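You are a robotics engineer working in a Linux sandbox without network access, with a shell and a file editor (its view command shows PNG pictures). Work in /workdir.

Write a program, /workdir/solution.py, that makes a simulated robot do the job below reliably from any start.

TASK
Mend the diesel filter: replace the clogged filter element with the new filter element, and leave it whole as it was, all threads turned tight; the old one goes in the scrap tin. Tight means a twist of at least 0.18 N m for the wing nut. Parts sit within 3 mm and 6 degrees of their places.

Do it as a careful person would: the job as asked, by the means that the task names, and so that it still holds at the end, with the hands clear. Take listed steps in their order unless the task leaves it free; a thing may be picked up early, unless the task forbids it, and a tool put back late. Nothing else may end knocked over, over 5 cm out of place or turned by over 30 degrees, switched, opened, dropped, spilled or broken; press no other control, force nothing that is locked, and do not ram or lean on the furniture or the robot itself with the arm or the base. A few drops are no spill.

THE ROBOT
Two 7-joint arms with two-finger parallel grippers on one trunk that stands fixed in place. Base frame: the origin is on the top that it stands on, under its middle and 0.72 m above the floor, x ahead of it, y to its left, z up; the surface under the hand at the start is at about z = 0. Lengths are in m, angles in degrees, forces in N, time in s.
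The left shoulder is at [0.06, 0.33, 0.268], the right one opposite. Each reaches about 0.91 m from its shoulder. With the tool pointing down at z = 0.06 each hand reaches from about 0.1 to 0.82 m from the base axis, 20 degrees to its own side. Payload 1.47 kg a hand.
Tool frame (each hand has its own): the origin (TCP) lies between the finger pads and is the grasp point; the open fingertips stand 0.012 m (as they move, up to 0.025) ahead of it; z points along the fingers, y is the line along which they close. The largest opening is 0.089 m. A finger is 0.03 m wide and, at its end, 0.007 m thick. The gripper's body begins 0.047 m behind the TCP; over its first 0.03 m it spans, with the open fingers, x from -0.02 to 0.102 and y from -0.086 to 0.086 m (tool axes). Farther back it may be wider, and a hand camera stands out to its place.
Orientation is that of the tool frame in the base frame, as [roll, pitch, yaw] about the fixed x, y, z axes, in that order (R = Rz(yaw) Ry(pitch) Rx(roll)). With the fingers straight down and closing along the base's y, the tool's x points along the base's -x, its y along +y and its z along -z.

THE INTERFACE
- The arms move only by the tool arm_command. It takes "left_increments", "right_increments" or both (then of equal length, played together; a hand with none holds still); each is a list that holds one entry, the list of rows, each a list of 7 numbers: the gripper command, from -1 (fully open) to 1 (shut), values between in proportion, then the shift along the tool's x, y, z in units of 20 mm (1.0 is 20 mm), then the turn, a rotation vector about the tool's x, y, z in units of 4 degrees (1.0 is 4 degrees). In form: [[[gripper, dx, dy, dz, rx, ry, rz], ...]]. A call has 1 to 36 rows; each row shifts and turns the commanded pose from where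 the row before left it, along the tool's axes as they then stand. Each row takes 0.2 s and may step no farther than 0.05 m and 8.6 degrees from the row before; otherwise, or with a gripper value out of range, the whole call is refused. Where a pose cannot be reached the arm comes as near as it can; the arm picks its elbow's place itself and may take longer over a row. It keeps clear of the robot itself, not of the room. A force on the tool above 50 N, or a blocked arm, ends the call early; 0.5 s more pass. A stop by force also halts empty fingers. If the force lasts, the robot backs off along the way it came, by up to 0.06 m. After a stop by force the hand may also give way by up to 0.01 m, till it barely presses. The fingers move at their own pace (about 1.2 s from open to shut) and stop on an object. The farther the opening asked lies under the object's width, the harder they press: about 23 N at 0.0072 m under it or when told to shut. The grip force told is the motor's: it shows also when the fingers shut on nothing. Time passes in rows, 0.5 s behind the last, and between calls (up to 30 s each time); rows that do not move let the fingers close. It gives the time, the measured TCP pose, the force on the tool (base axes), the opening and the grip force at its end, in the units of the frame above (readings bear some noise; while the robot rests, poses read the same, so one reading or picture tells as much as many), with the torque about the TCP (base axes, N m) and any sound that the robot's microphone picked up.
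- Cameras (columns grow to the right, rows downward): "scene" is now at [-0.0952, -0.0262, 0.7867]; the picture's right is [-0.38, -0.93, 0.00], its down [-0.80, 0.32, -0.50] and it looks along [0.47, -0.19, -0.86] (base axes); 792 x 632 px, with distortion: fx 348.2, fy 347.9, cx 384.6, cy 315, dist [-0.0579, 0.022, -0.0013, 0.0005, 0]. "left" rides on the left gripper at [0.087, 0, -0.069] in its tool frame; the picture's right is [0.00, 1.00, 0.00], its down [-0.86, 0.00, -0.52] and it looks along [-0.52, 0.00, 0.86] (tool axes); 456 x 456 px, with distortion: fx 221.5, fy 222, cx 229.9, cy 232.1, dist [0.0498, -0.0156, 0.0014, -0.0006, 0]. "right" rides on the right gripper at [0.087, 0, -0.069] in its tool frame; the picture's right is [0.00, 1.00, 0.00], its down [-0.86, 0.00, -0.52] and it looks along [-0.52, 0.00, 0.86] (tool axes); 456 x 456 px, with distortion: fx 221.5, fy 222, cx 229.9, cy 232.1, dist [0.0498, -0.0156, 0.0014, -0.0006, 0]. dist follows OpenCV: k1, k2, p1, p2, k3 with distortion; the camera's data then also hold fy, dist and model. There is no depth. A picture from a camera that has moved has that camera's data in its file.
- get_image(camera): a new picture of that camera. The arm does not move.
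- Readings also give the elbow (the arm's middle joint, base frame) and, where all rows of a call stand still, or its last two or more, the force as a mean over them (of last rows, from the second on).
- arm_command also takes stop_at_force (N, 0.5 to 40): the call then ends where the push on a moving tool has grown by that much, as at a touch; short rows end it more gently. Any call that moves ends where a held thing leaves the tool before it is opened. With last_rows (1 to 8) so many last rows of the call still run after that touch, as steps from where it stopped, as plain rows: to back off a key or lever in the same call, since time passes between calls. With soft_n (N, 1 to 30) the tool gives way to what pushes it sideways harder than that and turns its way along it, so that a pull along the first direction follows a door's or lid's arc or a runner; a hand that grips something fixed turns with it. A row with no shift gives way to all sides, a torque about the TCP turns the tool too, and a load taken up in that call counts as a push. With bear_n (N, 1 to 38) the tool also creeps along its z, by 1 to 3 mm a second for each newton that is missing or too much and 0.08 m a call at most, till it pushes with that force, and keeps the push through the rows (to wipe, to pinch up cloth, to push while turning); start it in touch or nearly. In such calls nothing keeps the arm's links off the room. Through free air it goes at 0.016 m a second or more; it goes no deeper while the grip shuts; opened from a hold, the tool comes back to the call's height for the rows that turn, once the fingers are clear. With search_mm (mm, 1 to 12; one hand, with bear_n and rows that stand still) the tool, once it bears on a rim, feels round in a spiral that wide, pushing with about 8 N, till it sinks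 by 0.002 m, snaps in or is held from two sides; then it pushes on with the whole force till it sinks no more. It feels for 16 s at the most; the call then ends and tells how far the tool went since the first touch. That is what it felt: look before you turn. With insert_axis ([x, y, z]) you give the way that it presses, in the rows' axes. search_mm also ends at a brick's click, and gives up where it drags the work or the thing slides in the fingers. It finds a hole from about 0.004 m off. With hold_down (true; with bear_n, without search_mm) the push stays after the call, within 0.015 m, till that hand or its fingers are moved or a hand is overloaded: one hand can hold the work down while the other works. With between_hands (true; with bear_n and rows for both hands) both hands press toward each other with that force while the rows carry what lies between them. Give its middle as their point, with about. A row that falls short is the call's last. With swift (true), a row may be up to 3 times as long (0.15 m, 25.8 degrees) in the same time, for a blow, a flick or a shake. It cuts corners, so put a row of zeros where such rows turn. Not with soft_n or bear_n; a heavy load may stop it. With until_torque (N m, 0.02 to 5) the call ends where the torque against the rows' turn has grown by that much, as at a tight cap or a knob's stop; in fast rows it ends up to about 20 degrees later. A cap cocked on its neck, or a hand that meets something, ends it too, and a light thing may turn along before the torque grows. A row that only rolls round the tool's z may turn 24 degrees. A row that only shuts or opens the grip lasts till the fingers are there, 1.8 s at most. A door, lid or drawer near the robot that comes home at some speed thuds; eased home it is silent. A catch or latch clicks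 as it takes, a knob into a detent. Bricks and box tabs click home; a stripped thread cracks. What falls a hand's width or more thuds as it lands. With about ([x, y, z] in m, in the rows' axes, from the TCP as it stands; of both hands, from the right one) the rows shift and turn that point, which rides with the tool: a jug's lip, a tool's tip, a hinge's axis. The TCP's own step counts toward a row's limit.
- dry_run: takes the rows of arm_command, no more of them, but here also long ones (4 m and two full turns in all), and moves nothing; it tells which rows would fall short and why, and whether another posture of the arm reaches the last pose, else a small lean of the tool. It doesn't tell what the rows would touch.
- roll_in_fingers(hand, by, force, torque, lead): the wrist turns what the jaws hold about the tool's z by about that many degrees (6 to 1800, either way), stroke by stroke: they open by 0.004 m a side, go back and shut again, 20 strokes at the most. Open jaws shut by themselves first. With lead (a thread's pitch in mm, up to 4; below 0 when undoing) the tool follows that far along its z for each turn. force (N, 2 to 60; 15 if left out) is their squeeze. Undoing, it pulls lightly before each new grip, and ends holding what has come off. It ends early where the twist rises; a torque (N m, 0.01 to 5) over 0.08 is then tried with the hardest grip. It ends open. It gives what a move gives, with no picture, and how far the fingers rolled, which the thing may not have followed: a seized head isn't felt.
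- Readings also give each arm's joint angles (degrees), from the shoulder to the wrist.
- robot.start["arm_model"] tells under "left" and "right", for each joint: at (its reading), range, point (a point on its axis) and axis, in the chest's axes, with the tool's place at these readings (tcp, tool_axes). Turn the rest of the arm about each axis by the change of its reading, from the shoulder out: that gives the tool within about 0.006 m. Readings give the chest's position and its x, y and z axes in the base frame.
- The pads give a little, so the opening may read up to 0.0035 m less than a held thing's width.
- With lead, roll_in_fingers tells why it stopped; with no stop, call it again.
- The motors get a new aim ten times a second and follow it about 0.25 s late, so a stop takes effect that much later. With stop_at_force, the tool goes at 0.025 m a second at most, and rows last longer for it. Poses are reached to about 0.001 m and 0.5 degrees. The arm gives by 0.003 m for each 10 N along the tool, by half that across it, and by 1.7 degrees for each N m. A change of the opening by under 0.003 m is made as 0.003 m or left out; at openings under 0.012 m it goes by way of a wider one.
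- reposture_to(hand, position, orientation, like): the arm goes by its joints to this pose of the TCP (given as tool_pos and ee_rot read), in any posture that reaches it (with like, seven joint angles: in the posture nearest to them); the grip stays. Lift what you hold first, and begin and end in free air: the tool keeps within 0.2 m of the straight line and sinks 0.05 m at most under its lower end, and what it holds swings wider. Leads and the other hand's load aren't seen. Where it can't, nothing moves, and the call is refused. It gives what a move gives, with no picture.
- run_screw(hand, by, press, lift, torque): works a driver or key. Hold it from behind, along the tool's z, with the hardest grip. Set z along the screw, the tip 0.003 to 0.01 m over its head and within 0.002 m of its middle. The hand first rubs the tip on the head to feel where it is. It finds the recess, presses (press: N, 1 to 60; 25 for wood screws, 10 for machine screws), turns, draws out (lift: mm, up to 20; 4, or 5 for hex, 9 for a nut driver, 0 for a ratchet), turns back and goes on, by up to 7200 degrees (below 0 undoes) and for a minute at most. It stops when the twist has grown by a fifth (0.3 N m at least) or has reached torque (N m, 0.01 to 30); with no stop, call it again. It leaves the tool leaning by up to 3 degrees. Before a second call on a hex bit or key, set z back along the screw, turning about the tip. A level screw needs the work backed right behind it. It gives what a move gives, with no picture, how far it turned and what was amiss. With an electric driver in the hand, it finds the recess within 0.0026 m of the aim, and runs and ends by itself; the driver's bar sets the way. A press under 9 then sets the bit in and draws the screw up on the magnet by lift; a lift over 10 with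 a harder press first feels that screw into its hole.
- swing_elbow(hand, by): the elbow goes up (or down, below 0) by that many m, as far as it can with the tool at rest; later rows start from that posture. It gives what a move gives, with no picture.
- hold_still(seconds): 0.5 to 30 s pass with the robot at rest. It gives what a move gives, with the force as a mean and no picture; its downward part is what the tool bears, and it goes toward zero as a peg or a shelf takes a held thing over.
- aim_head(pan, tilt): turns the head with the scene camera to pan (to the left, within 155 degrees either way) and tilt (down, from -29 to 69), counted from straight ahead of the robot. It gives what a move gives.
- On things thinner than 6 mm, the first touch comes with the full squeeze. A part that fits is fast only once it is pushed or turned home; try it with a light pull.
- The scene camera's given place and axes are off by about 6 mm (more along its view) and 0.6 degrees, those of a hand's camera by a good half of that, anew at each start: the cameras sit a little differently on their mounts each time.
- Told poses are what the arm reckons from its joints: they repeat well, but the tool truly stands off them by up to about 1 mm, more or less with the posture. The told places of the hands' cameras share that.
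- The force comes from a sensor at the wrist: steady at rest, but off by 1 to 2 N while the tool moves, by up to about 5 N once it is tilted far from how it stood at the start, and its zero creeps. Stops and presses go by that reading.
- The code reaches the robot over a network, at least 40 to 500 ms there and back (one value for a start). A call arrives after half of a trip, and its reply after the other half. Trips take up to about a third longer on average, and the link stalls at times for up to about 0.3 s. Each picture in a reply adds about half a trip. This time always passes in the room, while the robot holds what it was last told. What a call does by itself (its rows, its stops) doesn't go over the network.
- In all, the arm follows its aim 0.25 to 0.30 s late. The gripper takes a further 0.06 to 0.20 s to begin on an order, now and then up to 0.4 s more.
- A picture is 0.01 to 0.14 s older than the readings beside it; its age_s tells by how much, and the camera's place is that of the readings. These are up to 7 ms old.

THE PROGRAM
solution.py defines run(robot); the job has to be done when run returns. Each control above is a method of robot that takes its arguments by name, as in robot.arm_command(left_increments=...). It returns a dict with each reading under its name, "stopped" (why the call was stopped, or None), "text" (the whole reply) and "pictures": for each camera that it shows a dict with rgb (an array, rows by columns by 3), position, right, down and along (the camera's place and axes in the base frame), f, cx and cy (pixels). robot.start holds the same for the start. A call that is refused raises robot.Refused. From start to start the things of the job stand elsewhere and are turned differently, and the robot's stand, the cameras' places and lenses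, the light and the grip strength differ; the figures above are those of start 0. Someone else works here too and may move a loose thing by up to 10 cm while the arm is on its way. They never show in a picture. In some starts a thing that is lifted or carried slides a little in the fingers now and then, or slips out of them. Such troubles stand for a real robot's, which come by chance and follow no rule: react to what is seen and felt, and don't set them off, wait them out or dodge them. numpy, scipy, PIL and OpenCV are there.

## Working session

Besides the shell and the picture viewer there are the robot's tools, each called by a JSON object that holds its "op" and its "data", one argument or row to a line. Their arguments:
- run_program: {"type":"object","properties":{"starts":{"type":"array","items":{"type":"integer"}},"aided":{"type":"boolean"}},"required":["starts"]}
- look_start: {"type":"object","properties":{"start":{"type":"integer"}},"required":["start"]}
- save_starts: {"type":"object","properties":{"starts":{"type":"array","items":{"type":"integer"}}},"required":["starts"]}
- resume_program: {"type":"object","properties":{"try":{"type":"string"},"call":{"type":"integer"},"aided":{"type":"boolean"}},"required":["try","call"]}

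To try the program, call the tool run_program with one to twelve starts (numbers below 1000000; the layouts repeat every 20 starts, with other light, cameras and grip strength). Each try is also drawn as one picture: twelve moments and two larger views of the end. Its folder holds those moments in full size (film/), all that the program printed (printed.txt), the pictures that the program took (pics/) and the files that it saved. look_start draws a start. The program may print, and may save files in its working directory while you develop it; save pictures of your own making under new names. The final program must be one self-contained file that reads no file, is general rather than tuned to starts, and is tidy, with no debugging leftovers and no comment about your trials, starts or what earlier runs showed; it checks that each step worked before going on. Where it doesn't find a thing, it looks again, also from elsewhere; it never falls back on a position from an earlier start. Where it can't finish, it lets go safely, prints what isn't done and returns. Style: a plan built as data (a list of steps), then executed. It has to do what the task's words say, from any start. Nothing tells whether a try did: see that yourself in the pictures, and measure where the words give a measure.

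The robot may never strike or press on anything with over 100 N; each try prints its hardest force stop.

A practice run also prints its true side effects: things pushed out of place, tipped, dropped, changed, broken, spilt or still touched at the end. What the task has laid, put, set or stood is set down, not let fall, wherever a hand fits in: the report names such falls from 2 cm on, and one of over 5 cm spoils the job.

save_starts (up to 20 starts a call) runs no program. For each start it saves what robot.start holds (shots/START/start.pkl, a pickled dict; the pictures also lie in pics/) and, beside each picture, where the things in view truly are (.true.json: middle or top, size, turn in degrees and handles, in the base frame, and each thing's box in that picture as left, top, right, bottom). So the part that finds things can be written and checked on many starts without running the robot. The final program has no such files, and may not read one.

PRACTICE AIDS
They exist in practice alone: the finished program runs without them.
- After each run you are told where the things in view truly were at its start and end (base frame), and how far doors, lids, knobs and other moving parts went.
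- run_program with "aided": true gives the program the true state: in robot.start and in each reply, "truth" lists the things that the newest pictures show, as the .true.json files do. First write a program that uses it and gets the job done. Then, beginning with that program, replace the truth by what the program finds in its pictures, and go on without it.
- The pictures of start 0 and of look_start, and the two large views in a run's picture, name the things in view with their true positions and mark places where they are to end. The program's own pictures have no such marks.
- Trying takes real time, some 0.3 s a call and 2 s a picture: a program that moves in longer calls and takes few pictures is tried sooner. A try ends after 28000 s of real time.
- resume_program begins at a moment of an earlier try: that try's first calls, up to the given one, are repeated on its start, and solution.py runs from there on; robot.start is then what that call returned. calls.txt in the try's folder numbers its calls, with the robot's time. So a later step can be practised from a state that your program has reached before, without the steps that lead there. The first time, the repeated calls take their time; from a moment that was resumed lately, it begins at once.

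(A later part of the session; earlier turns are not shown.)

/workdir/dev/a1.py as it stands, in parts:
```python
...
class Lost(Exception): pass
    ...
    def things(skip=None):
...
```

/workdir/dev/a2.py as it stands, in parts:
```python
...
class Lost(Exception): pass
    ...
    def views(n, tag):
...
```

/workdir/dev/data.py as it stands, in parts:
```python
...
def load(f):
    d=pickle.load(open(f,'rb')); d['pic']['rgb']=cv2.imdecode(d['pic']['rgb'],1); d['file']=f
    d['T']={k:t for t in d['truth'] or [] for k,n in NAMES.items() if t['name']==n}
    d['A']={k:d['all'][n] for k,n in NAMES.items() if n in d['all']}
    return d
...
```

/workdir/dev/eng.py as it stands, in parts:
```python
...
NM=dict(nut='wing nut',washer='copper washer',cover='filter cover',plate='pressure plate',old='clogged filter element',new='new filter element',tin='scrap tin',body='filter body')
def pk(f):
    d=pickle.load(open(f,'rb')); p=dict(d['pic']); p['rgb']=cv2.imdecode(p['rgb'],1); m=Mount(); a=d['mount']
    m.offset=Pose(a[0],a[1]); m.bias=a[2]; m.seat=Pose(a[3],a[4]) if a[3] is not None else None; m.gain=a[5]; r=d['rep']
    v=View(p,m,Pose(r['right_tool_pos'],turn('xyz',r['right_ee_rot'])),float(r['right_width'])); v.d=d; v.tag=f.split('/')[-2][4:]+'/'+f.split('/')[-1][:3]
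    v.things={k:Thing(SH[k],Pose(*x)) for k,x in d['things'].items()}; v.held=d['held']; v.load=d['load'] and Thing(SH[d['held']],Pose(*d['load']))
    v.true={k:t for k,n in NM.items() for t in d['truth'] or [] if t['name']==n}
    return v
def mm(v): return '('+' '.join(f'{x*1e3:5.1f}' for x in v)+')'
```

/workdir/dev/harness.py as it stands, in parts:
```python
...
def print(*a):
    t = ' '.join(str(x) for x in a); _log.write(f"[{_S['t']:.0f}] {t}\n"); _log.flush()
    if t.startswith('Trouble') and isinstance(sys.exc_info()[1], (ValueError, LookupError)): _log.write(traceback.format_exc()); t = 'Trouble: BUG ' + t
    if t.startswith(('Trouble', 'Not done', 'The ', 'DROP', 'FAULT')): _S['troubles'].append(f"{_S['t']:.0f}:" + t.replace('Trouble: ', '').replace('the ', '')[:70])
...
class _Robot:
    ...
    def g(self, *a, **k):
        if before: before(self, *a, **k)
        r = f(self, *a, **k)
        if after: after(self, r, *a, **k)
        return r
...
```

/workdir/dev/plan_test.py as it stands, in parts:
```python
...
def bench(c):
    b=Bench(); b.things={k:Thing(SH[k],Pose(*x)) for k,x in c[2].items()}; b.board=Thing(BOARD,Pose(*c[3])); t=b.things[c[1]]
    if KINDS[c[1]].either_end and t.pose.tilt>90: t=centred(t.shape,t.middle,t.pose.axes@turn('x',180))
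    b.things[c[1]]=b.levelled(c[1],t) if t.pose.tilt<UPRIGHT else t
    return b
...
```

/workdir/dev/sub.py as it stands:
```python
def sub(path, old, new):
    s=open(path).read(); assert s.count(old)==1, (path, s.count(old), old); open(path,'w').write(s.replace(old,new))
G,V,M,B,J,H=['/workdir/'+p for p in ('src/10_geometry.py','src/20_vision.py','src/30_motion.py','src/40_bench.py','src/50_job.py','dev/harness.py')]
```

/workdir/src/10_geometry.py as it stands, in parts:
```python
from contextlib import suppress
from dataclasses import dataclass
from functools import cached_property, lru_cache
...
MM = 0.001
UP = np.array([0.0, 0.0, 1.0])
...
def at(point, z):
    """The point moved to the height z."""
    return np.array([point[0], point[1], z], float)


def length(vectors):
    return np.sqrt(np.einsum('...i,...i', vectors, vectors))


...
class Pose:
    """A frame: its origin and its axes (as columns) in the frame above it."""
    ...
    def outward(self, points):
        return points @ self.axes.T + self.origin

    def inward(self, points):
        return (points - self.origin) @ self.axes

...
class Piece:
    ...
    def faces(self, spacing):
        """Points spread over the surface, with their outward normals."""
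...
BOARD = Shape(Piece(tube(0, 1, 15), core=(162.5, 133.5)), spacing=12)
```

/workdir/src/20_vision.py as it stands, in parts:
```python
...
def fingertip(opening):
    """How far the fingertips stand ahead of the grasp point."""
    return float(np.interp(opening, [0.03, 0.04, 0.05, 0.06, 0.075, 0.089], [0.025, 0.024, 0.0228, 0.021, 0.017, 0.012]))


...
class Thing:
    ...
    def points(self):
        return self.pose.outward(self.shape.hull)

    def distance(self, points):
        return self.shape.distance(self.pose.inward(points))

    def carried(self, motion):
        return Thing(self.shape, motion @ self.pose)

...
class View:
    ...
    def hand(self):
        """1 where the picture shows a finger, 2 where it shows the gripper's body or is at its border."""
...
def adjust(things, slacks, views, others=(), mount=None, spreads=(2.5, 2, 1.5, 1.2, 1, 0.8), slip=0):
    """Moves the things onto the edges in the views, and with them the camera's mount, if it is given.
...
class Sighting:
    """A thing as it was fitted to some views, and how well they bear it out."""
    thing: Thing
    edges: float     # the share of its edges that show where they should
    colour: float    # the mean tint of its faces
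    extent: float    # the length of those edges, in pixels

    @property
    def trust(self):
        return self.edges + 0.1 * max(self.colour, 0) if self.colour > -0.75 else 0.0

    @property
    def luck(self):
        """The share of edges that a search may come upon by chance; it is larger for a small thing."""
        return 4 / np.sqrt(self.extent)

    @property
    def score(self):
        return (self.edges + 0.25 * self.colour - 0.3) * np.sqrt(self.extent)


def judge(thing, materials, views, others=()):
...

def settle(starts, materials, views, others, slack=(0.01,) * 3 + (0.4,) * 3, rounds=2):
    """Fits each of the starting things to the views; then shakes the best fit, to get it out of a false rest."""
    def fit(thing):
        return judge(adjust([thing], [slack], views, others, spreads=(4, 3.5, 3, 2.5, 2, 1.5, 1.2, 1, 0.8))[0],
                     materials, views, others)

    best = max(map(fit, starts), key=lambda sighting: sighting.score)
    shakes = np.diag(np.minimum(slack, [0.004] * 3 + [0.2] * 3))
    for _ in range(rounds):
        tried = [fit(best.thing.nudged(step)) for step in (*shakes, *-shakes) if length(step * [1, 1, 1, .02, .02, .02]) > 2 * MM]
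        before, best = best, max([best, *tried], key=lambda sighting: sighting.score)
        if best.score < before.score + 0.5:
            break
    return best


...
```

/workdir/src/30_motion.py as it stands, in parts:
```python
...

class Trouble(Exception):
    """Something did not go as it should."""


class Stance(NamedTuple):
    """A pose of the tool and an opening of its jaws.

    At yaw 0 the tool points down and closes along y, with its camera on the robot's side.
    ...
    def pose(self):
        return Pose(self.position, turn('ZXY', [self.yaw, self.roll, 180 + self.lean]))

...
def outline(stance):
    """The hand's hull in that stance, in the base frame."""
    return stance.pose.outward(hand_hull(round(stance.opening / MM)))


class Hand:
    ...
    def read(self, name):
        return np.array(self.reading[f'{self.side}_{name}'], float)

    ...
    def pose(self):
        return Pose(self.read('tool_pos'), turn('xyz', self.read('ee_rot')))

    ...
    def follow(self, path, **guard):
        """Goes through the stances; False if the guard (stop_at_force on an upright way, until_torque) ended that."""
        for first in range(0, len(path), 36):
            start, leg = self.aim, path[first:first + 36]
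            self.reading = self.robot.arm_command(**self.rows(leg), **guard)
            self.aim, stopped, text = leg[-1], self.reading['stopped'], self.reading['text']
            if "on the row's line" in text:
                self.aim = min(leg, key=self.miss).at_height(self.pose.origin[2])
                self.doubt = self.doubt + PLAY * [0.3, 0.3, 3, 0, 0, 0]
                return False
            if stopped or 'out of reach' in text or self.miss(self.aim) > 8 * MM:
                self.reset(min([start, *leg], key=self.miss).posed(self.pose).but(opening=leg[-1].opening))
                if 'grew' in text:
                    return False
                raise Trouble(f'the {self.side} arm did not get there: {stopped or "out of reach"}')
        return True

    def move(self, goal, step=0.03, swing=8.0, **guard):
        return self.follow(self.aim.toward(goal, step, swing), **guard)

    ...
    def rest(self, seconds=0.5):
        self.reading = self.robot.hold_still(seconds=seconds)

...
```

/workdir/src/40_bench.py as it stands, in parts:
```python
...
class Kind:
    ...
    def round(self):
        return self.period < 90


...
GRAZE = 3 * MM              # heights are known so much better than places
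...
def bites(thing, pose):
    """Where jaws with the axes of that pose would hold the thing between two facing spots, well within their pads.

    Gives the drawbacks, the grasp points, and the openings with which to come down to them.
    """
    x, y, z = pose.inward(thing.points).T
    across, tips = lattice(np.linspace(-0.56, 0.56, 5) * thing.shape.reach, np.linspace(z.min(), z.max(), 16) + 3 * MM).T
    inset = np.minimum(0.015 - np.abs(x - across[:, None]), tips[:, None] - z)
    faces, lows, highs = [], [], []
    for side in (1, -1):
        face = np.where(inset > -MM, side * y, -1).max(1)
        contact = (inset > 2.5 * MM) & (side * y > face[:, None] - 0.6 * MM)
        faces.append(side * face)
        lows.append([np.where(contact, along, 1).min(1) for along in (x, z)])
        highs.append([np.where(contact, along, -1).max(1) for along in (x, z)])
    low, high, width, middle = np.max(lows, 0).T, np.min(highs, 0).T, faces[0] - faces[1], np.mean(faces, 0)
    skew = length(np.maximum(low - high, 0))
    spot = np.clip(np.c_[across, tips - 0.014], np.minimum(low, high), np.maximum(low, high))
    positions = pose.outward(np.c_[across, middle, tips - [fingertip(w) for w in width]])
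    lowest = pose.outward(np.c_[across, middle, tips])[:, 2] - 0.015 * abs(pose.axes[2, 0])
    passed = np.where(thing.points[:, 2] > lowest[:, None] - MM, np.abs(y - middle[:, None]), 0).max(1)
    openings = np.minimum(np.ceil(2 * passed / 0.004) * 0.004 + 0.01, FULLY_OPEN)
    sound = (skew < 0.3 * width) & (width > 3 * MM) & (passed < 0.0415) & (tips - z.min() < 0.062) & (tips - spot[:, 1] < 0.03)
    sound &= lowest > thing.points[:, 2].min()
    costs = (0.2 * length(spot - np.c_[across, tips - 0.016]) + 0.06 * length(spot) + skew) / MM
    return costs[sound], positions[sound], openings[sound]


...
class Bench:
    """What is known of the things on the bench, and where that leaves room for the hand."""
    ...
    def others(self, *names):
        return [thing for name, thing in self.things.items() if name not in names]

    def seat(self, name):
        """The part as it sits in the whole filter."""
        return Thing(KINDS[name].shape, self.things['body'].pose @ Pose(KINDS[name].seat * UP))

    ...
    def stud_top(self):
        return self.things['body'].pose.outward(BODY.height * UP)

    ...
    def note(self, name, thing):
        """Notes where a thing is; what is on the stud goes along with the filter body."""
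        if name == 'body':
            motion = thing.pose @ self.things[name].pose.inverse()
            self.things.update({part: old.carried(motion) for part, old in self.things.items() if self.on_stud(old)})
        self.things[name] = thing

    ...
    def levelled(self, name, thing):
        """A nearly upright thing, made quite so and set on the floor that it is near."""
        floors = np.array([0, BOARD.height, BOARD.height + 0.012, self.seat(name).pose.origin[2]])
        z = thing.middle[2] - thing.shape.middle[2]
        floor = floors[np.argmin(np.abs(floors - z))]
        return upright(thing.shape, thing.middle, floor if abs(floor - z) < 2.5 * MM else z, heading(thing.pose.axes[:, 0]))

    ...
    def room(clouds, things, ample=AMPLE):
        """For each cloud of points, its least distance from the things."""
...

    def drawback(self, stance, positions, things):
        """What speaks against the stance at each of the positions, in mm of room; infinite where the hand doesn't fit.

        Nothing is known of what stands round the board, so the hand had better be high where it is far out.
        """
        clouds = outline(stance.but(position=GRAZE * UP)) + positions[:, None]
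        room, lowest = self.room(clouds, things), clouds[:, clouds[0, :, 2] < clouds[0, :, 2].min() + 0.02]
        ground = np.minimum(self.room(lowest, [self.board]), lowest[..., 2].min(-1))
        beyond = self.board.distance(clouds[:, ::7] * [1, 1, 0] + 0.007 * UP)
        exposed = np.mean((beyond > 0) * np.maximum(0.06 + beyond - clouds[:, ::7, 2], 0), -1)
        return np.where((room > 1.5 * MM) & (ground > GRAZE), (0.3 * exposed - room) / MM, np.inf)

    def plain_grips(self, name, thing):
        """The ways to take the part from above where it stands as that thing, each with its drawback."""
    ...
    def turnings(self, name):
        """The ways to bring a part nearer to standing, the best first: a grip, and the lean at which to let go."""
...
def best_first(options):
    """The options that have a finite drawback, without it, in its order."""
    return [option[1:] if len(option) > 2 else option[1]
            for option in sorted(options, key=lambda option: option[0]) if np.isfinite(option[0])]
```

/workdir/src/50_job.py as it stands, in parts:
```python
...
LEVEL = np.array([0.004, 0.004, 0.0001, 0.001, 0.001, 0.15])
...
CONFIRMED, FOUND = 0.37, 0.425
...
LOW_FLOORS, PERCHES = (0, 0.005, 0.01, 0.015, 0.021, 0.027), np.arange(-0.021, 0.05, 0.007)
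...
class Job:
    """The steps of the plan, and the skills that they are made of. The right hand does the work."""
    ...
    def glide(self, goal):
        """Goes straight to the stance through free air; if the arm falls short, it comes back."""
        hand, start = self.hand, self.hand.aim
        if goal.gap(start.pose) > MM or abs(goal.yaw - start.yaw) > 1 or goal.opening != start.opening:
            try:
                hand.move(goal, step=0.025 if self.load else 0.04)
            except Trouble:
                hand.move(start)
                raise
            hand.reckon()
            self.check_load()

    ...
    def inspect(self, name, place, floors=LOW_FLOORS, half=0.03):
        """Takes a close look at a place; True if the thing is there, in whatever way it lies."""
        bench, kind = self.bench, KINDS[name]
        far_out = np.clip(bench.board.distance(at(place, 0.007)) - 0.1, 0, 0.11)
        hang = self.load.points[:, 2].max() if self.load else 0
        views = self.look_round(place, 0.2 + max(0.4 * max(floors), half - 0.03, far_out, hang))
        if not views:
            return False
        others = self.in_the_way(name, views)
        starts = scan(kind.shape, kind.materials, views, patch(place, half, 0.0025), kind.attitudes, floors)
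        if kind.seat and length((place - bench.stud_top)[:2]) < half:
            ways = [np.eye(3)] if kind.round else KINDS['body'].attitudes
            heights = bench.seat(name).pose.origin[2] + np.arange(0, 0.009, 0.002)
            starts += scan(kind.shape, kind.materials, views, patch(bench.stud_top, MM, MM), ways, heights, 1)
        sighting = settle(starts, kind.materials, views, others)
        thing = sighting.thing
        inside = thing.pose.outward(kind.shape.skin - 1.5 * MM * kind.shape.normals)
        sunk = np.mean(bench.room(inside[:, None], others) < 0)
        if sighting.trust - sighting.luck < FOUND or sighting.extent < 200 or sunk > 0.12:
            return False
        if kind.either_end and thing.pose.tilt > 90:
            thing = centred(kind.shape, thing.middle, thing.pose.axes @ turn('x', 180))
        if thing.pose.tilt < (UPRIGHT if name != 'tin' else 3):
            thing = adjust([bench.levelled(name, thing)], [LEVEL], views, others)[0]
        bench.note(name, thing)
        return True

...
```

```bash
cd /workdir && cp -r src /tmp/src_023 && python3 - <<'E'
exec(open('dev/sub.py').read())
# 3: exceptions
sub(M,'''class Trouble(Exception):
    """Something did not go as it should."""
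''','''class Trouble(Exception):
    """Something did not go as it should."""


class Shortfall(Trouble):
    """An arm did not get where it was sent."""
''')
sub(M,'''                if 'grew' in text:
                    return False
                raise Trouble(f'the {self.side} arm did not get there: {stopped or "out of reach"}')
''','''                if 'grew' in text:
                    return False
                if 'left the tool' in text:
                    raise Trouble('the part has slipped out of the hand')
                raise Shortfall(f'the {self.side} arm did not get there: {stopped or "out of reach"}')
''')
sub(J,'''            except Trouble:
                hand.move(start)
                raise
''','''            except Shortfall:
                hand.move(start)
                raise
''')
# 1: plausibility
sub(V,'''def settle(starts, materials, views, others, slack=(0.01,) * 3 + (0.4,) * 3, rounds=2):
    """Fits each of the starting things to the views; then shakes the best fit, to get it out of a false rest."""
    def fit(thing):
        return judge(adjust([thing], [slack], views, others, spreads=(4, 3.5, 3, 2.5, 2, 1.5, 1.2, 1, 0.8))[0],
                     materials, views, others)

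    best = max(map(fit, starts), key=lambda sighting: sighting.score)
''','''def settle(starts, materials, views, others, slack=(0.01,) * 3 + (0.4,) * 3, rounds=2, oddness=None):
    """Fits each of the starting things to the views; then shakes the best fit, to get it out of a false rest.

    Oddness, if given, tells how much speaks against a pose.
    """
    def fit(start):
        thing, = adjust([start], [slack], views, others, spreads=(4, 3.5, 3, 2.5, 2, 1.5, 1.2, 1, 0.8))
        return replace(judge(thing, materials, views, others), oddness=oddness(thing, others) if oddness else 0)

    best = max(map(fit, starts), key=lambda sighting: sighting.score)
''')
sub(G,'from dataclasses import dataclass','from dataclasses import dataclass, replace')
sub(V,'''    extent: float    # the length of those edges, in pixels
''','''    extent: float    # the length of those edges, in pixels
    oddness: float = 0.0    # what speaks against its lying so, from 0 to 1
''')
sub(V,'''return (self.edges + 0.25 * self.colour - 0.3) * np.sqrt(self.extent)''','''return (self.edges + 0.25 * self.colour - 0.3 - 0.5 * self.oddness) * np.sqrt(self.extent)''')
sub(B,'''    def drawback(self, stance, positions, things):''','''    def oddness(self, thing, others):
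        """1 if the thing would be sunk into something, and a little if it would hover over the board."""
        solids, core = [self.board, *others], thing.pose.outward(thing.shape.skin - 1.5 * MM * thing.shape.normals)
        sunk = np.mean(np.minimum(self.room(core[:, None], solids), core[:, 2] + MM) < 0) > 0.12
        hovers = self.board.distance(at(thing.middle, 0.007)) < 0 and self.room(thing.points, solids) > 4 * MM
        return max(float(sunk), 0.2 * hovers)

    def grounded(self, thing):
        """The thing set on the board or the bench, if it is about there."""
        gap = min(self.room(thing.points, [self.board]), thing.points[:, 2].min())
        return thing.carried(Pose(-gap * UP)) if abs(gap) < GRAZE else thing

    def drawback(self, stance, positions, things):''')
sub(J,'''        sighting = settle(starts, kind.materials, views, others)
        thing = sighting.thing
        inside = thing.pose.outward(kind.shape.skin - 1.5 * MM * kind.shape.normals)
        sunk = np.mean(bench.room(inside[:, None], others) < 0)
        if sighting.trust - sighting.luck < FOUND or sighting.extent < 200 or sunk > 0.12:
            return False
''','''        sighting = settle(starts, kind.materials, views, others, oddness=bench.oddness)
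        if sighting.trust - sighting.luck < FOUND or sighting.extent < 200 or sighting.oddness == 1:
            return False
        thing = sighting.thing
''')
E
cat > dev/insp2.py <<'E'
exec(open('/workdir/dev/eng.py').read())
import re
from multiprocessing import Pool
jobs=[]
for pat in sys.argv[1:]:
  for lg in G(pat+'/log.txt'):
    seen=set()
    for l in open(lg):
        m=re.search(r'inspect p(\d+) (\w+) \(([-\d. ]+)\) (\w+) e=([\d.]+)',l)
        if m and int(m[1]) not in seen and (not os.environ.get('N') or m[4] in os.environ['N']):
            seen.add(int(m[1])); jobs.append((lg[:-8],int(m[1]),m[4],np.array(m[3].split(),float)/1e3,m[2]))
class FakeHand: pass
def one(j):
    run,n,name,place,was=j; views=[pk(glob.glob(f'{run}/{k:03d}_*.pk')[0]) for k in (n-2,n-1,n)]
    v=views[-1]; job=Job.__new__(Job); b=job.bench=Bench(); b.things=v.things; b.board=Thing(BOARD,Pose(*v.d['board'])); job.load=v.load
    job.look_round=lambda *a: views
    S=[]; g=globals(); old=g['settle']
    def st(*a,**k): S.append(old(*a,**k)); return S[-1]
    g['settle']=st
    args=()
    if abs(place[2]-.153)<1e-3 and length((place-b.stud_top)[:2])<.002:
        p=b.seat(name).pose.origin[2]+PERCHES; args=(p[p<b.stud_top[2]+.003],.04)
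    try: r=job.inspect(name,place,*args)
    finally: g['settle']=old
    s=S[-1]; t=b.things[name] if r else s.thing
    tr=v.d['all'].get(NM[name]); err=t.middle-tr['centre'] if tr else np.ones(3)
    near=tr and np.abs((place-tr['centre'])[:2]).max()<.04
    tag=('OK  ' if length(err)<.004 else 'WRONG') if r else ('MISS' if near else 'none')
    return f"{name:6s} {tag} was {was:5s} e={s.edges:.2f} c={s.colour:5.2f} x={s.extent:4.0f} odd={s.oddness:.1f} d={mm(err)} tilt={t.pose.tilt:.0f}/{tr and tr['tilt']} {run[-12:]}/{n}"
print(len(jobs))
with Pool(2) as p: R=p.map(one,jobs,1)
open('/workdir/dev/insp2.txt','w').write('\n'.join(sorted(R))+'\n')
E
time N="plate washer nut" python3 dev/insp2.py '02[23]_*'; cat dev/insp2.txt
```

```text
48
plate  OK   was True  e=0.70 c= 0.58 x= 906 odd=0.0 d=(  0.7  -0.1   0.0) tilt=0/0 023_start174/46
plate  OK   was True  e=0.72 c= 0.55 x= 902 odd=0.0 d=(  0.7  -0.9   0.0) tilt=0/0 023_start174/51
plate  OK   was True  e=0.72 c= 0.59 x= 928 odd=0.0 d=(  0.5   0.8   0.0) tilt=0/0 023_start161/63
plate  OK   was True  e=0.73 c= 0.51 x= 947 odd=0.0 d=(  0.4   0.3   0.0) tilt=0/0 023_start161/68
plate  OK   was True  e=0.73 c= 0.57 x= 920 odd=0.0 d=( -0.4   1.1   0.0) tilt=0/0 023_start161/88
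plate  OK   was True  e=0.74 c= 0.37 x= 914 odd=0.0 d=(  0.2   0.4   0.0) tilt=0/0 023_start161/83
plate  OK   was True  e=0.74 c= 0.49 x= 919 odd=0.0 d=(  0.2   0.6   0.0) tilt=0/0 023_start161/78
plate  OK   was True  e=0.74 c= 0.55 x= 910 odd=0.0 d=(  0.2   0.4   0.0) tilt=0/0 023_start161/93
plate  OK   was True  e=0.74 c= 0.61 x= 922 odd=0.0 d=(  0.5   0.4   0.0) tilt=0/0 023_start161/73
plate  OK   was True  e=0.74 c= 0.79 x= 941 odd=0.0 d=(  0.7  -0.3   0.0) tilt=0/0 023_start163/44
plate  OK   was True  e=0.77 c= 0.79 x= 927 odd=0.0 d=(  0.1   0.1   0.0) tilt=0/0 023_start176/46
plate  OK   was True  e=0.77 c= 0.83 x= 928 odd=0.0 d=(  0.5  -0.2   0.0) tilt=0/0 022_start149/65
plate  OK   was True  e=0.79 c= 0.42 x= 899 odd=0.0 d=( -0.4   1.1   0.0) tilt=0/0 022_start122/82
plate  OK   was True  e=0.79 c= 0.48 x= 905 odd=0.0 d=(  0.2   0.2   0.0) tilt=0/0 022_start124/30
plate  OK   was True  e=0.79 c= 0.73 x= 907 odd=0.0 d=(  0.7  -0.0   0.0) tilt=0/0 022_start148/37
plate  OK   was True  e=0.79 c= 0.81 x= 970 odd=0.0 d=( -0.2   0.3   0.0) tilt=0/0 023_start162/40
plate  OK   was True  e=0.80 c= 0.31 x= 916 odd=0.0 d=(  0.2   0.6  -0.0) tilt=0/0 022_start137/53
washer OK   was True  e=0.66 c= 0.87 x= 644 odd=0.0 d=( -0.3   1.0  -0.7) tilt=55/52 022_start149/29
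washer OK   was True  e=0.75 c= 0.56 x= 502 odd=0.0 d=(  1.0  -1.0  -0.5) tilt=0/180 023_start174/71
washer OK   was True  e=0.78 c= 0.76 x= 526 odd=0.0 d=(  0.2   0.1  -0.5) tilt=0/0 022_start149/39
washer OK   was True  e=0.78 c=-0.28 x= 512 odd=0.0 d=(  0.1   0.0   0.8) tilt=34/36 023_start166/77
washer OK   was True  e=0.79 c= 0.22 x= 520 odd=0.0 d=(  0.7   0.0   0.2) tilt=26/27 023_start166/82
washer OK   was True  e=0.79 c= 0.74 x= 528 odd=0.0 d=(  0.3   0.1  -0.5) tilt=0/0 023_start166/87
washer OK   was True  e=0.79 c=-0.31 x= 527 odd=0.0 d=(  0.4  -0.7   1.4) tilt=31/31 023_start166/72
washer OK   was True  e=0.80 c= 0.81 x= 531 odd=0.0 d=(  0.3   0.3  -0.5) tilt=0/0 023_start166/92
washer OK   was True  e=0.81 c= 0.69 x= 511 odd=0.0 d=(  1.0   0.1  -0.5) tilt=0/0 023_start161/34
washer OK   was True  e=0.81 c= 0.76 x= 498 odd=0.0 d=( -0.3   0.2  -0.5) tilt=0/0 022_start122/29
washer OK   was True  e=0.82 c= 0.65 x= 523 odd=0.0 d=( -0.9   1.0  -0.5) tilt=0/180 022_start134/34
washer OK   was True  e=0.82 c= 0.69 x= 520 odd=0.0 d=(  0.9  -0.1  -0.5) tilt=0/0 022_start120/69
washer OK   was True  e=0.82 c= 0.71 x= 503 odd=0.0 d=(  0.3  -0.2  -0.5) tilt=0/0 022_start120/127
washer OK   was True  e=0.84 c= 0.77 x= 470 odd=0.0 d=(  0.7   0.2  -0.5) tilt=0/0 022_start120/22
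washer OK   was True  e=0.85 c= 0.67 x= 511 odd=0.0 d=(  0.3  -0.3  -0.5) tilt=0/0 022_start120/101
washer OK   was True  e=0.85 c= 0.71 x= 499 odd=0.0 d=(  0.2   0.1  -0.5) tilt=0/0 022_start120/92
washer none was False e=0.24 c= 0.17 x= 369 odd=0.0 d=( 13.3  -7.0   8.7) tilt=76/31 023_start166/59
washer none was False e=0.28 c= 0.07 x= 405 odd=0.2 d=(114.1 -188.1  26.5) tilt=97/0 022_start120/86
washer none was False e=0.31 c= 0.18 x= 555 odd=0.0 d=(105.9  -2.5 124.6) tilt=18/0 022_start122/22
washer none was False e=0.34 c= 0.09 x= 570 odd=0.0 d=(-80.4  31.3 115.8) tilt=93/31 023_start166/66
washer none was False e=0.35 c= 0.22 x= 446 odd=0.0 d=(-96.8  46.3 124.5) tilt=18/180 022_start134/27
washer none was False e=0.35 c=-0.03 x= 576 odd=0.0 d=( 36.9 -17.9 123.0) tilt=92/0 022_start120/89
washer none was False e=0.40 c= 0.04 x= 377 odd=0.0 d=( 97.2 -15.7 118.4) tilt=72/0 022_start120/121
washer none was False e=0.45 c=-0.07 x= 327 odd=0.0 d=(120.3 -169.9  11.3) tilt=100/0 022_start120/124
washer none was False e=0.45 c=-0.66 x= 362 odd=0.0 d=(105.9 -199.6  14.9) tilt=81/0 022_start120/118
washer none was False e=0.48 c=-0.95 x= 369 odd=0.0 d=( -9.9 -96.5   8.7) tilt=59/180 023_start174/64
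washer none was False e=0.53 c=-0.49 x=  32 odd=1.0 d=(-135.5 -104.2 -14.3) tilt=100/31 023_start166/69
washer none was False e=0.90 c= 0.00 x=   4 odd=1.0 d=( 60.5 -12.3   2.8) tilt=70/0 023_start161/27
washer none was False e=0.93 c= 0.00 x= 136 odd=1.0 d=(-19.3  34.0 -132.3) tilt=62/52 022_start149/22
washer none was True  e=0.40 c= 0.30 x= 351 odd=0.0 d=(103.8 -211.2  10.7) tilt=82/0 022_start120/110
washer none was True  e=0.43 c= 0.24 x= 349 odd=0.0 d=(118.6 -166.2  11.9) tilt=92/0 022_start120/78
real	2m15.942s
user	4m20.621s
sys	0m1.186s
```

```bash
cd /workdir && cp dev/plan_res.pkl /tmp/plan_res_old.pkl && python3 - <<'E'
exec(open('dev/sub.py').read())
sub(B,'''        """The thing set on the board or the bench, if it is about there."""
        gap = min(self.room(thing.points, [self.board]), thing.points[:, 2].min())
        return thing.carried(Pose(-gap * UP)) if abs(gap) < GRAZE else thing
''','''        """The thing let down on the board or the bench, if it seems to hover just over it."""
        gap = min(self.room(thing.points, [self.board]), thing.points[:, 2].min())
        return thing.carried(Pose(-gap * UP)) if 0 < gap < GRAZE else thing
''')
sub(J,'''            thing = adjust([bench.levelled(name, thing)], [LEVEL], views, others)[0]
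        bench.note(name, thing)
''','''            thing = adjust([bench.levelled(name, thing)], [LEVEL], views, others)[0]
        bench.note(name, bench.grounded(thing))
''')
sub(B,'''    faces, lows, highs = [], [], []
''','''    faces, depths, lows, highs = [], [], [], []
''')
sub(B,'''        faces.append(side * face)
''','''        faces.append(side * face)
        depths.append(np.max(inset - 4 * np.abs(face[:, None] - side * y), 1))
''')
sub(B,'''    sound &= lowest > thing.points[:, 2].min()
    costs = (0.2 * length(spot - np.c_[across, tips - 0.016]) + 0.06 * length(spot) + skew) / MM
''','''    sound &= (lowest > thing.points[:, 2].min()) & (np.min(depths, 0) > 2 * MM)
    shallow = np.maximum(6 * MM - np.min(depths, 0), 0)
    costs = (0.2 * length(spot - np.c_[across, tips - 0.016]) + 0.06 * length(spot) + skew + 4 * shallow) / MM
''')
E
cat > /tmp/t166.py <<'E'
exec(open('/workdir/dev/eng.py').read())
for n in (73,78,83,88,93):
    v=pk(G(f'023_start166/{n:03d}_*.pk')[0]); b=Bench(); b.things=v.things; b.board=Thing(BOARD,Pose(*v.d['board']))
    b.things['washer']=t=b.grounded(b.things['washer'])
    print(n,mm(t.middle),round(t.pose.tilt),'plain',len(best_first(b.plain_grips('washer',t))) if t.pose.tilt<8 else '')
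    for g,lean in islice(b.turnings('washer'),4):
        o=outline(g); print('   ',mm(g.position),round(g.yaw),g.lean,lean,'low',mm([o[:,2].min()]),'depth',mm([fingertip(.03)-g.pose.inward(t.middle)[2]]),'x',mm([g.pose.inward(t.middle)[0]]),'room',mm([b.room(o,b.others('washer'))]))
E
python3 /tmp/t166.py; python3 - <<'E'
import pickle,collections
R=pickle.load(open('/tmp/plan_res_old.pkl','rb'))
for n in set(r[1] for r in R): print(n,dict(collections.Counter(r[0] for r in R if r[1]==n)))
E
time python3 dev/plan_test.py
```

```text
73 (404.4  39.3  24.9) 31 plain 
    (411.8  39.2  46.2) -181 -30 0 low ( 18.2) depth (  2.8) x (  4.2) room (  2.3)
    (408.2  39.3  48.4) -181 -30 0 low ( 20.3) depth (  2.8) x (  8.5) room (  0.9)
    (411.5  39.2  46.5) -1 40 0 low ( 18.6) depth (  3.9) x ( -8.5) room (  1.3)
    (412.3  39.2  47.4) -1 40 5 low ( 19.6) depth (  2.7) x ( -8.5) room (  2.5)
78 (402.2  43.0  25.6) 34 plain 
    (413.0  42.7  44.4) -182 -30 0 low ( 16.4) depth (  3.2) x ( -0.0) room (  0.5)
    (412.5  42.7  44.6) -2 40 0 low ( 16.7) depth (  3.8) x ( -4.2) room (  0.8)
    (412.9  42.7  45.0) -2 40 0 low ( 17.1) depth (  3.3) x ( -4.2) room (  1.0)
    (409.3  42.8  47.3) -2 40 0 low ( 19.4) depth (  3.8) x ( -8.5) room (  1.8)
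83 (407.7  51.0  23.9) 26 plain 
    (419.6  50.9  42.8) -180 -10 5 low ( 16.8) depth (  4.3) x ( -8.5) room (  4.5)
    (414.9  51.0  43.8) -180 -20 0 low ( 16.4) depth (  3.8) x (  0.0) room ( -0.5)
    (414.9  51.0  44.9) -180 -30 0 low ( 16.8) depth (  3.2) x (  4.2) room (  1.0)
    (415.1  51.0  44.3) -180 -20 0 low ( 16.9) depth (  3.3) x (  0.0) room (  0.0)
88 (412.3  52.1  17.5) 0 plain 0
    (416.4  51.1  42.3) -194 10 10 low ( 16.3) depth (  1.3) x ( -8.5) room ( -0.3)
    (416.3  51.1  43.0) -194 10 10 low ( 17.0) depth (  0.6) x ( -8.5) room ( -0.3)
93 (410.3  47.3  17.5) 0 plain 0
nut {'turn': 37, 'move': 28, 'plain': 17, 'far': 2}
old {'turn': 23, 'far': 5, 'plain': 9}
cover {'move': 2, 'plain': 40, 'turn': 13, 'far': 8}
new {'far': 8, 'turn': 48, 'move': 2, 'plain': 7}
washer {'plain': 40, 'turn': 28, 'far': 7, 'nogrip': 3}
plate {'turn': 24, 'plain': 49, 'move': 6, 'nogrip': 2}
nut {'turn': 35, 'move': 30, 'plain': 17, 'far': 2} t max 5.1
washer {'plain': 35, 'turn': 30, 'far': 7, 'nogrip': 6} t max 10.0
cover {'move': 2, 'plain': 40, 'turn': 13, 'far': 8} t max 3.9
plate {'turn': 24, 'plain': 49, 'move': 6, 'nogrip': 2} t max 6.4
old {'turn': 23, 'far': 5, 'plain': 9} t max 4.0
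new {'far': 8, 'turn': 48, 'move': 2, 'plain': 7} t max 3.8
real	5m18.198s
user	9m48.076s
sys	0m11.239s
```

```bash
cd /workdir && cat dev/drops.py; python3 - <<'E'
import pickle,collections
R=pickle.load(open('/workdir/dev/plan_res.pkl','rb'))
for r in sorted(R):
    if r[0] in('nogrip','noland') or r[0]=='far' and r[1]=='washer': print(*r)
E
grep -c "left the tool\|slipped" runs/01[5-7]*/log.txt runs/02[23]*/log.txt | awk -F: '{printf "%s:%s ", substr($1,6,12), $2}'; grep -h -B12 "left the tool;\|slipped" runs/023*/log.txt | grep "set_down\|grasped\|Trouble" | cut -c1-120
```

```text
# My own rough physics model (from my measured shapes) to get plausible rest poses of dropped parts.
exec(open('/workdir/dev/eng.py').read())
import mujoco
def verts(piece,lo=None,hi=None):
    o=piece.outline
    if piece.thickness: return [np.array([(m*x,s*piece.thickness/2,z) for x,z in o for s in(1,-1)]) for m in (1,-1)]
    o=o[(o[:,1]>=(lo if lo is not None else -1))&(o[:,1]<=(hi if hi is not None else 1))]; a=np.arange(24)*np.pi/12+.01
    return [piece.place.outward(np.vstack([np.c_[r*np.cos(a)+np.sign(np.cos(a))*piece.core[0],r*np.sin(a)+np.sign(np.sin(a))*piece.core[1],np.full(24,z)] for r,z in o]))]
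def ringboxes(r0,r1,z0,z1,n=16):
    return [np.array([(r*np.cos(a),r*np.sin(a),z) for r in(r0,r1) for a in (k*2*np.pi/n,(k+1)*2*np.pi/n) for z in(z0,z1)]) for k in range(n)]
def box(x0,x1,y0,y1,z0,z1): return lattice([x0,x1],[y0,y1],[z0,z1])
P=dict(nut=verts(NUT.pieces[0])+verts(NUT.pieces[1]),washer=verts(WASHER.pieces[0]),plate=verts(PLATE.pieces[0],hi=.0029)+verts(Piece(tube(0,10,14))),
 cover=verts(COVER.pieces[0],hi=.0088)+verts(Piece([(36,6),(35.8,47.6),(32.3,54)]))+verts(Piece(tube(0,12,69))),old=verts(ELEMENT.pieces[0]),new=verts(ELEMENT.pieces[0]),
 body=verts(BODY.pieces[0])+ringboxes(.0314,.0357,.012,.062)+sum((verts(p) for p in BODY.pieces[2:5]),[]),board=verts(BOARD.pieces[0]),
 tin=[box(-.053,.053,-.048,.048,0,.003),box(.051,.055,-.05,.05,0,.035),box(-.055,-.051,-.05,.05,0,.035),box(-.055,.055,.046,.05,0,.035),box(-.055,.055,-.05,-.046,0,.035)])
MESH=''.join(f'<mesh name="{k}{i}" vertex="{" ".join("%.5f"%x for x in v.ravel())}"/>' for k,L in P.items() for i,v in enumerate(L))
def quat(R): q=Rotation.from_matrix(R).as_quat(); return ' '.join(map(str,[q[3],*q[:3]]))
def drop(b,name,pose,vel,rng):
    xml=''
    for k,t in [('board',b.board),*b.things.items(),(name,Thing(SH[name],pose))][::-1]:
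        if k==name and t.pose is not pose: continue
        xml+=f'<body pos="{" ".join(map(str,t.pose.origin))}" quat="{quat(t.pose.axes)}">'+('<freejoint/>' if k==name else '')+''.join(f'<geom type="mesh" mesh="{k}{i}"/>' for i in range(len(P[k])))+'</body>'
    m=mujoco.MjModel.from_xml_string(f'<mujoco><option timestep="0.001" cone="elliptic"/><default><geom condim="6" friction="0.6 0.003 0.0003" solref="0.004 {rng.uniform(.35,1)}"/></default><asset>{MESH}</asset><worldbody><geom type="plane" size="2 2 .1"/>{xml}</worldbody></mujoco>')
    d=mujoco.MjData(m); d.qvel[:3]=vel; d.qvel[3:]=rng.normal(0,2,3); mujoco.mj_step(m,d,3000); q=d.qpos
    return Thing(SH[name],Pose(q[:3],Rotation.from_quat([*q[4:7],q[3]]).as_matrix())),float(np.abs(d.qvel[:3]).max())
# real bench states with a part in the hand
states=[]
for f in G('01[567]_*/*.pk'):
    d=pickle.load(open(f,'rb'))
    step=f.split('/')[-1][4:-3]
    if d['board'] and step.split('_')[0] in('clear','fit','scrap') and {'tin','new','nut','washer','cover','plate','old'}<=set(d['things']): states.append((step,d['things'],d['board']))
rng=np.random.default_rng(0); out=[]; by={}
for s in states: by.setdefault(s[0],[]).append(s)
print({k:len(v) for k,v in by.items()})
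for i in range(440):
    step=sorted(by)[i%len(by)]; _,T,B=by[step][rng.integers(len(by[step]))]; name=step.split('_')[1]
    b=Bench(); b.things={k:Thing(SH[k],Pose(*x)) for k,x in T.items()}; b.board=Thing(BOARD,Pose(*B)); t=b.things.pop(name)
    a=at(t.middle,0); e=at(b.stud_top,0) if step.startswith('fit') else at(b.things['tin'].middle,0) if name=='old' else at(b.stud_top,0)+turn('z',rng.choice([0,180,-70])+rng.uniform(-30,30))[:,0]*.1
    if i//len(by)%4==3 and not b.on_stud(t):   # slid by someone
        for _ in range(50):
            n=t.nudged([*(turn('z',rng.uniform(0,360))[:2,0]*rng.uniform(.03,.1)),0,0,0,0])
            if b.room(n.points[None],b.others())[0]>.002 and abs(b.board.distance(at(n.middle,.007)))>0 and (b.board.distance(at(n.middle,.014))<0)==(t.points[:,2].min()>.01) and b.room(n.points[None]+[0,0,.002],[b.board])[0]>0: break
        else: continue
        how='slid'
    else:
        u=rng.choice([0,rng.random(),rng.random()]); n,v=drop(b,name,Pose(a+(e-a)*u+[*rng.normal(0,.002,2),.17+rng.uniform(0,.03)],t.pose.axes),unit(e-a)*.125*(u>0),rng); how='drop'
        if v>.01 or n.middle[2]>.18: continue
    b.things[name]=n; out.append((f'{how}{i}',name,{k:(t.pose.origin,t.pose.axes) for k,t in b.things.items()},B))
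pickle.dump(out,open('/workdir/dev/drops.pkl','wb')); print(len(out))
import collections
for n in ('nut','washer','plate','cover','new','old'):
    print(n,sorted(collections.Counter(int(round(Pose(*o[2][n]).tilt/10)*10) for o in out if o[1]==n and o[0][0]=='d').items()))
far washer drop119 (-348.2 -204.9  14.8) 90  0.0
far washer drop169 (-282.0  10.8  14.8) 90  0.0
far washer drop180 (-73.2 548.0  14.8) 90  0.0
far washer drop240 (-340.6 -180.5  14.8) 90  0.0
far washer drop328 (293.4 -39.5  14.8) 90  0.0
far washer drop334 (  0.3 301.3  14.8) 90  0.0
far washer drop383 (-266.2 -79.6  14.8) 90  0.0
nogrip plate drop19 ( 41.6 -81.7  29.9) 127  4.2
nogrip plate drop300 (  7.9 -168.0  26.9) 137  6.4
nogrip washer drop163 (-60.8 -15.0  17.5) 0  3.9
nogrip washer drop207 (-87.9  23.3  17.5) 0  4.4
nogrip washer drop246 (-41.8 -85.0  17.5) 0  5.2
nogrip washer drop394 ( 62.2  28.5  17.5) 0  5.0
nogrip washer drop411 ( 52.6   9.0  25.1) 33  10.0
nogrip washer drop422 (-60.9  -2.7  17.5) 0  4.6
015_start103:0 015_start104:0 015_start105:0 015_start106:0 015_start107:0 015_start108:0 015_start109:0 015_start110:0 015_start111:0 015_start112:0 015_start113:2 015_start138:0 016_start120:1 016_start121:2 016_start122:4 016_start123:3 016_start124:1 016_start126:1 016_start131:2 016_start134:2 016_start135:2 016_start136:2 016_start137:2 016_start139:1 017_start120:1 017_start122:1 017_start124:2 017_start134:0 017_start137:1 017_start145:2 017_start146:2 017_start148:1 017_start149:1 017_start150:3 017_start152:1 017_start158:1 022_start120:2 022_start122:6 022_start124:2 022_start134:2 022_start137:7 022_start145:2 022_start148:2 022_start149:4 023_start160:0 023_start161:6 023_start162:0 023_start163:0 023_start164:0 023_start165:0 023_start166:6 023_start167:2 023_start174:7 023_start175:0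 023_start176:2 023_start177:0 [364]   grasped washer (300.6 141.4 165.7) y0 l0 w0 w 0.03
[367]  set_down washer (203.4 144.6 40.7) y0 l0 w46
[370] Trouble: the right arm did not get there: stopped in row 4 (right hand): the held thing left the tool; the command
[756]   grasped plate (209.5 54.4 44.1) y0 l0 w0 w 0.02
[761] Trouble: the right arm did not get there: stopped in row 5 (right hand): the held thing left the tool; the command
[1221]   grasped cover (294.3 -4.8 99.1) y-0 l0 w0 w 0.024
[1226] Trouble: the right arm did not get there: stopped in row 4 (right hand): the held thing left the tool; the comman
[633]   grasped cover (392.8 -55.7 99.0) y-0 l0 w0 w 0.024
[638] Trouble: the right arm did not get there: stopped in row 5 (right hand): the held thing left the tool; the command
[742]   grasped washer (448.5 33.6 40.7) y-210 l0 w0 w 0.0284
[758] Trouble: the right arm did not get there: stopped in row 26 (right hand): the held thing left the tool; the comman
[1068] Trouble: the right arm did not get there: stopped in row 1 (right hand): the held thing left the tool; the comman
[335]   grasped old (300.1 41.6 110.1) y0 l0 w0 w 0.0519
[340] Trouble: the right arm did not get there: stopped in row 20 (right hand): the held thing left the tool; the comman
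[110]   grasped new (510.7 -18.8 36.3) y-175 l40 w0 w 0.0499
[112]  set_down new (250.9 104.8 91.5) y-90 l-50 w62
[121] Trouble: the right arm did not get there: stopped in row 5 (right hand): the held thing left the tool; the command
[485]   grasped plate (247.1 148.4 44.0) y30 l0 w0 w 0.0191
[490] Trouble: the right arm did not get there: stopped in row 1 (right hand): the held thing left the tool; the command
[634]   grasped washer (448.6 45.6 40.7) y-210 l0 w0 w 0.0288
[641] Trouble: the right arm did not get there: stopped in row 8 (right hand): the held thing left the tool; the command
[518]   grasped plate (402.2 -116.3 44.0) y-180 l0 w0 w 0.0199
[523] Trouble: the right arm did not get there: stopped in row 6 (right hand): the held thing left the tool; the command
```

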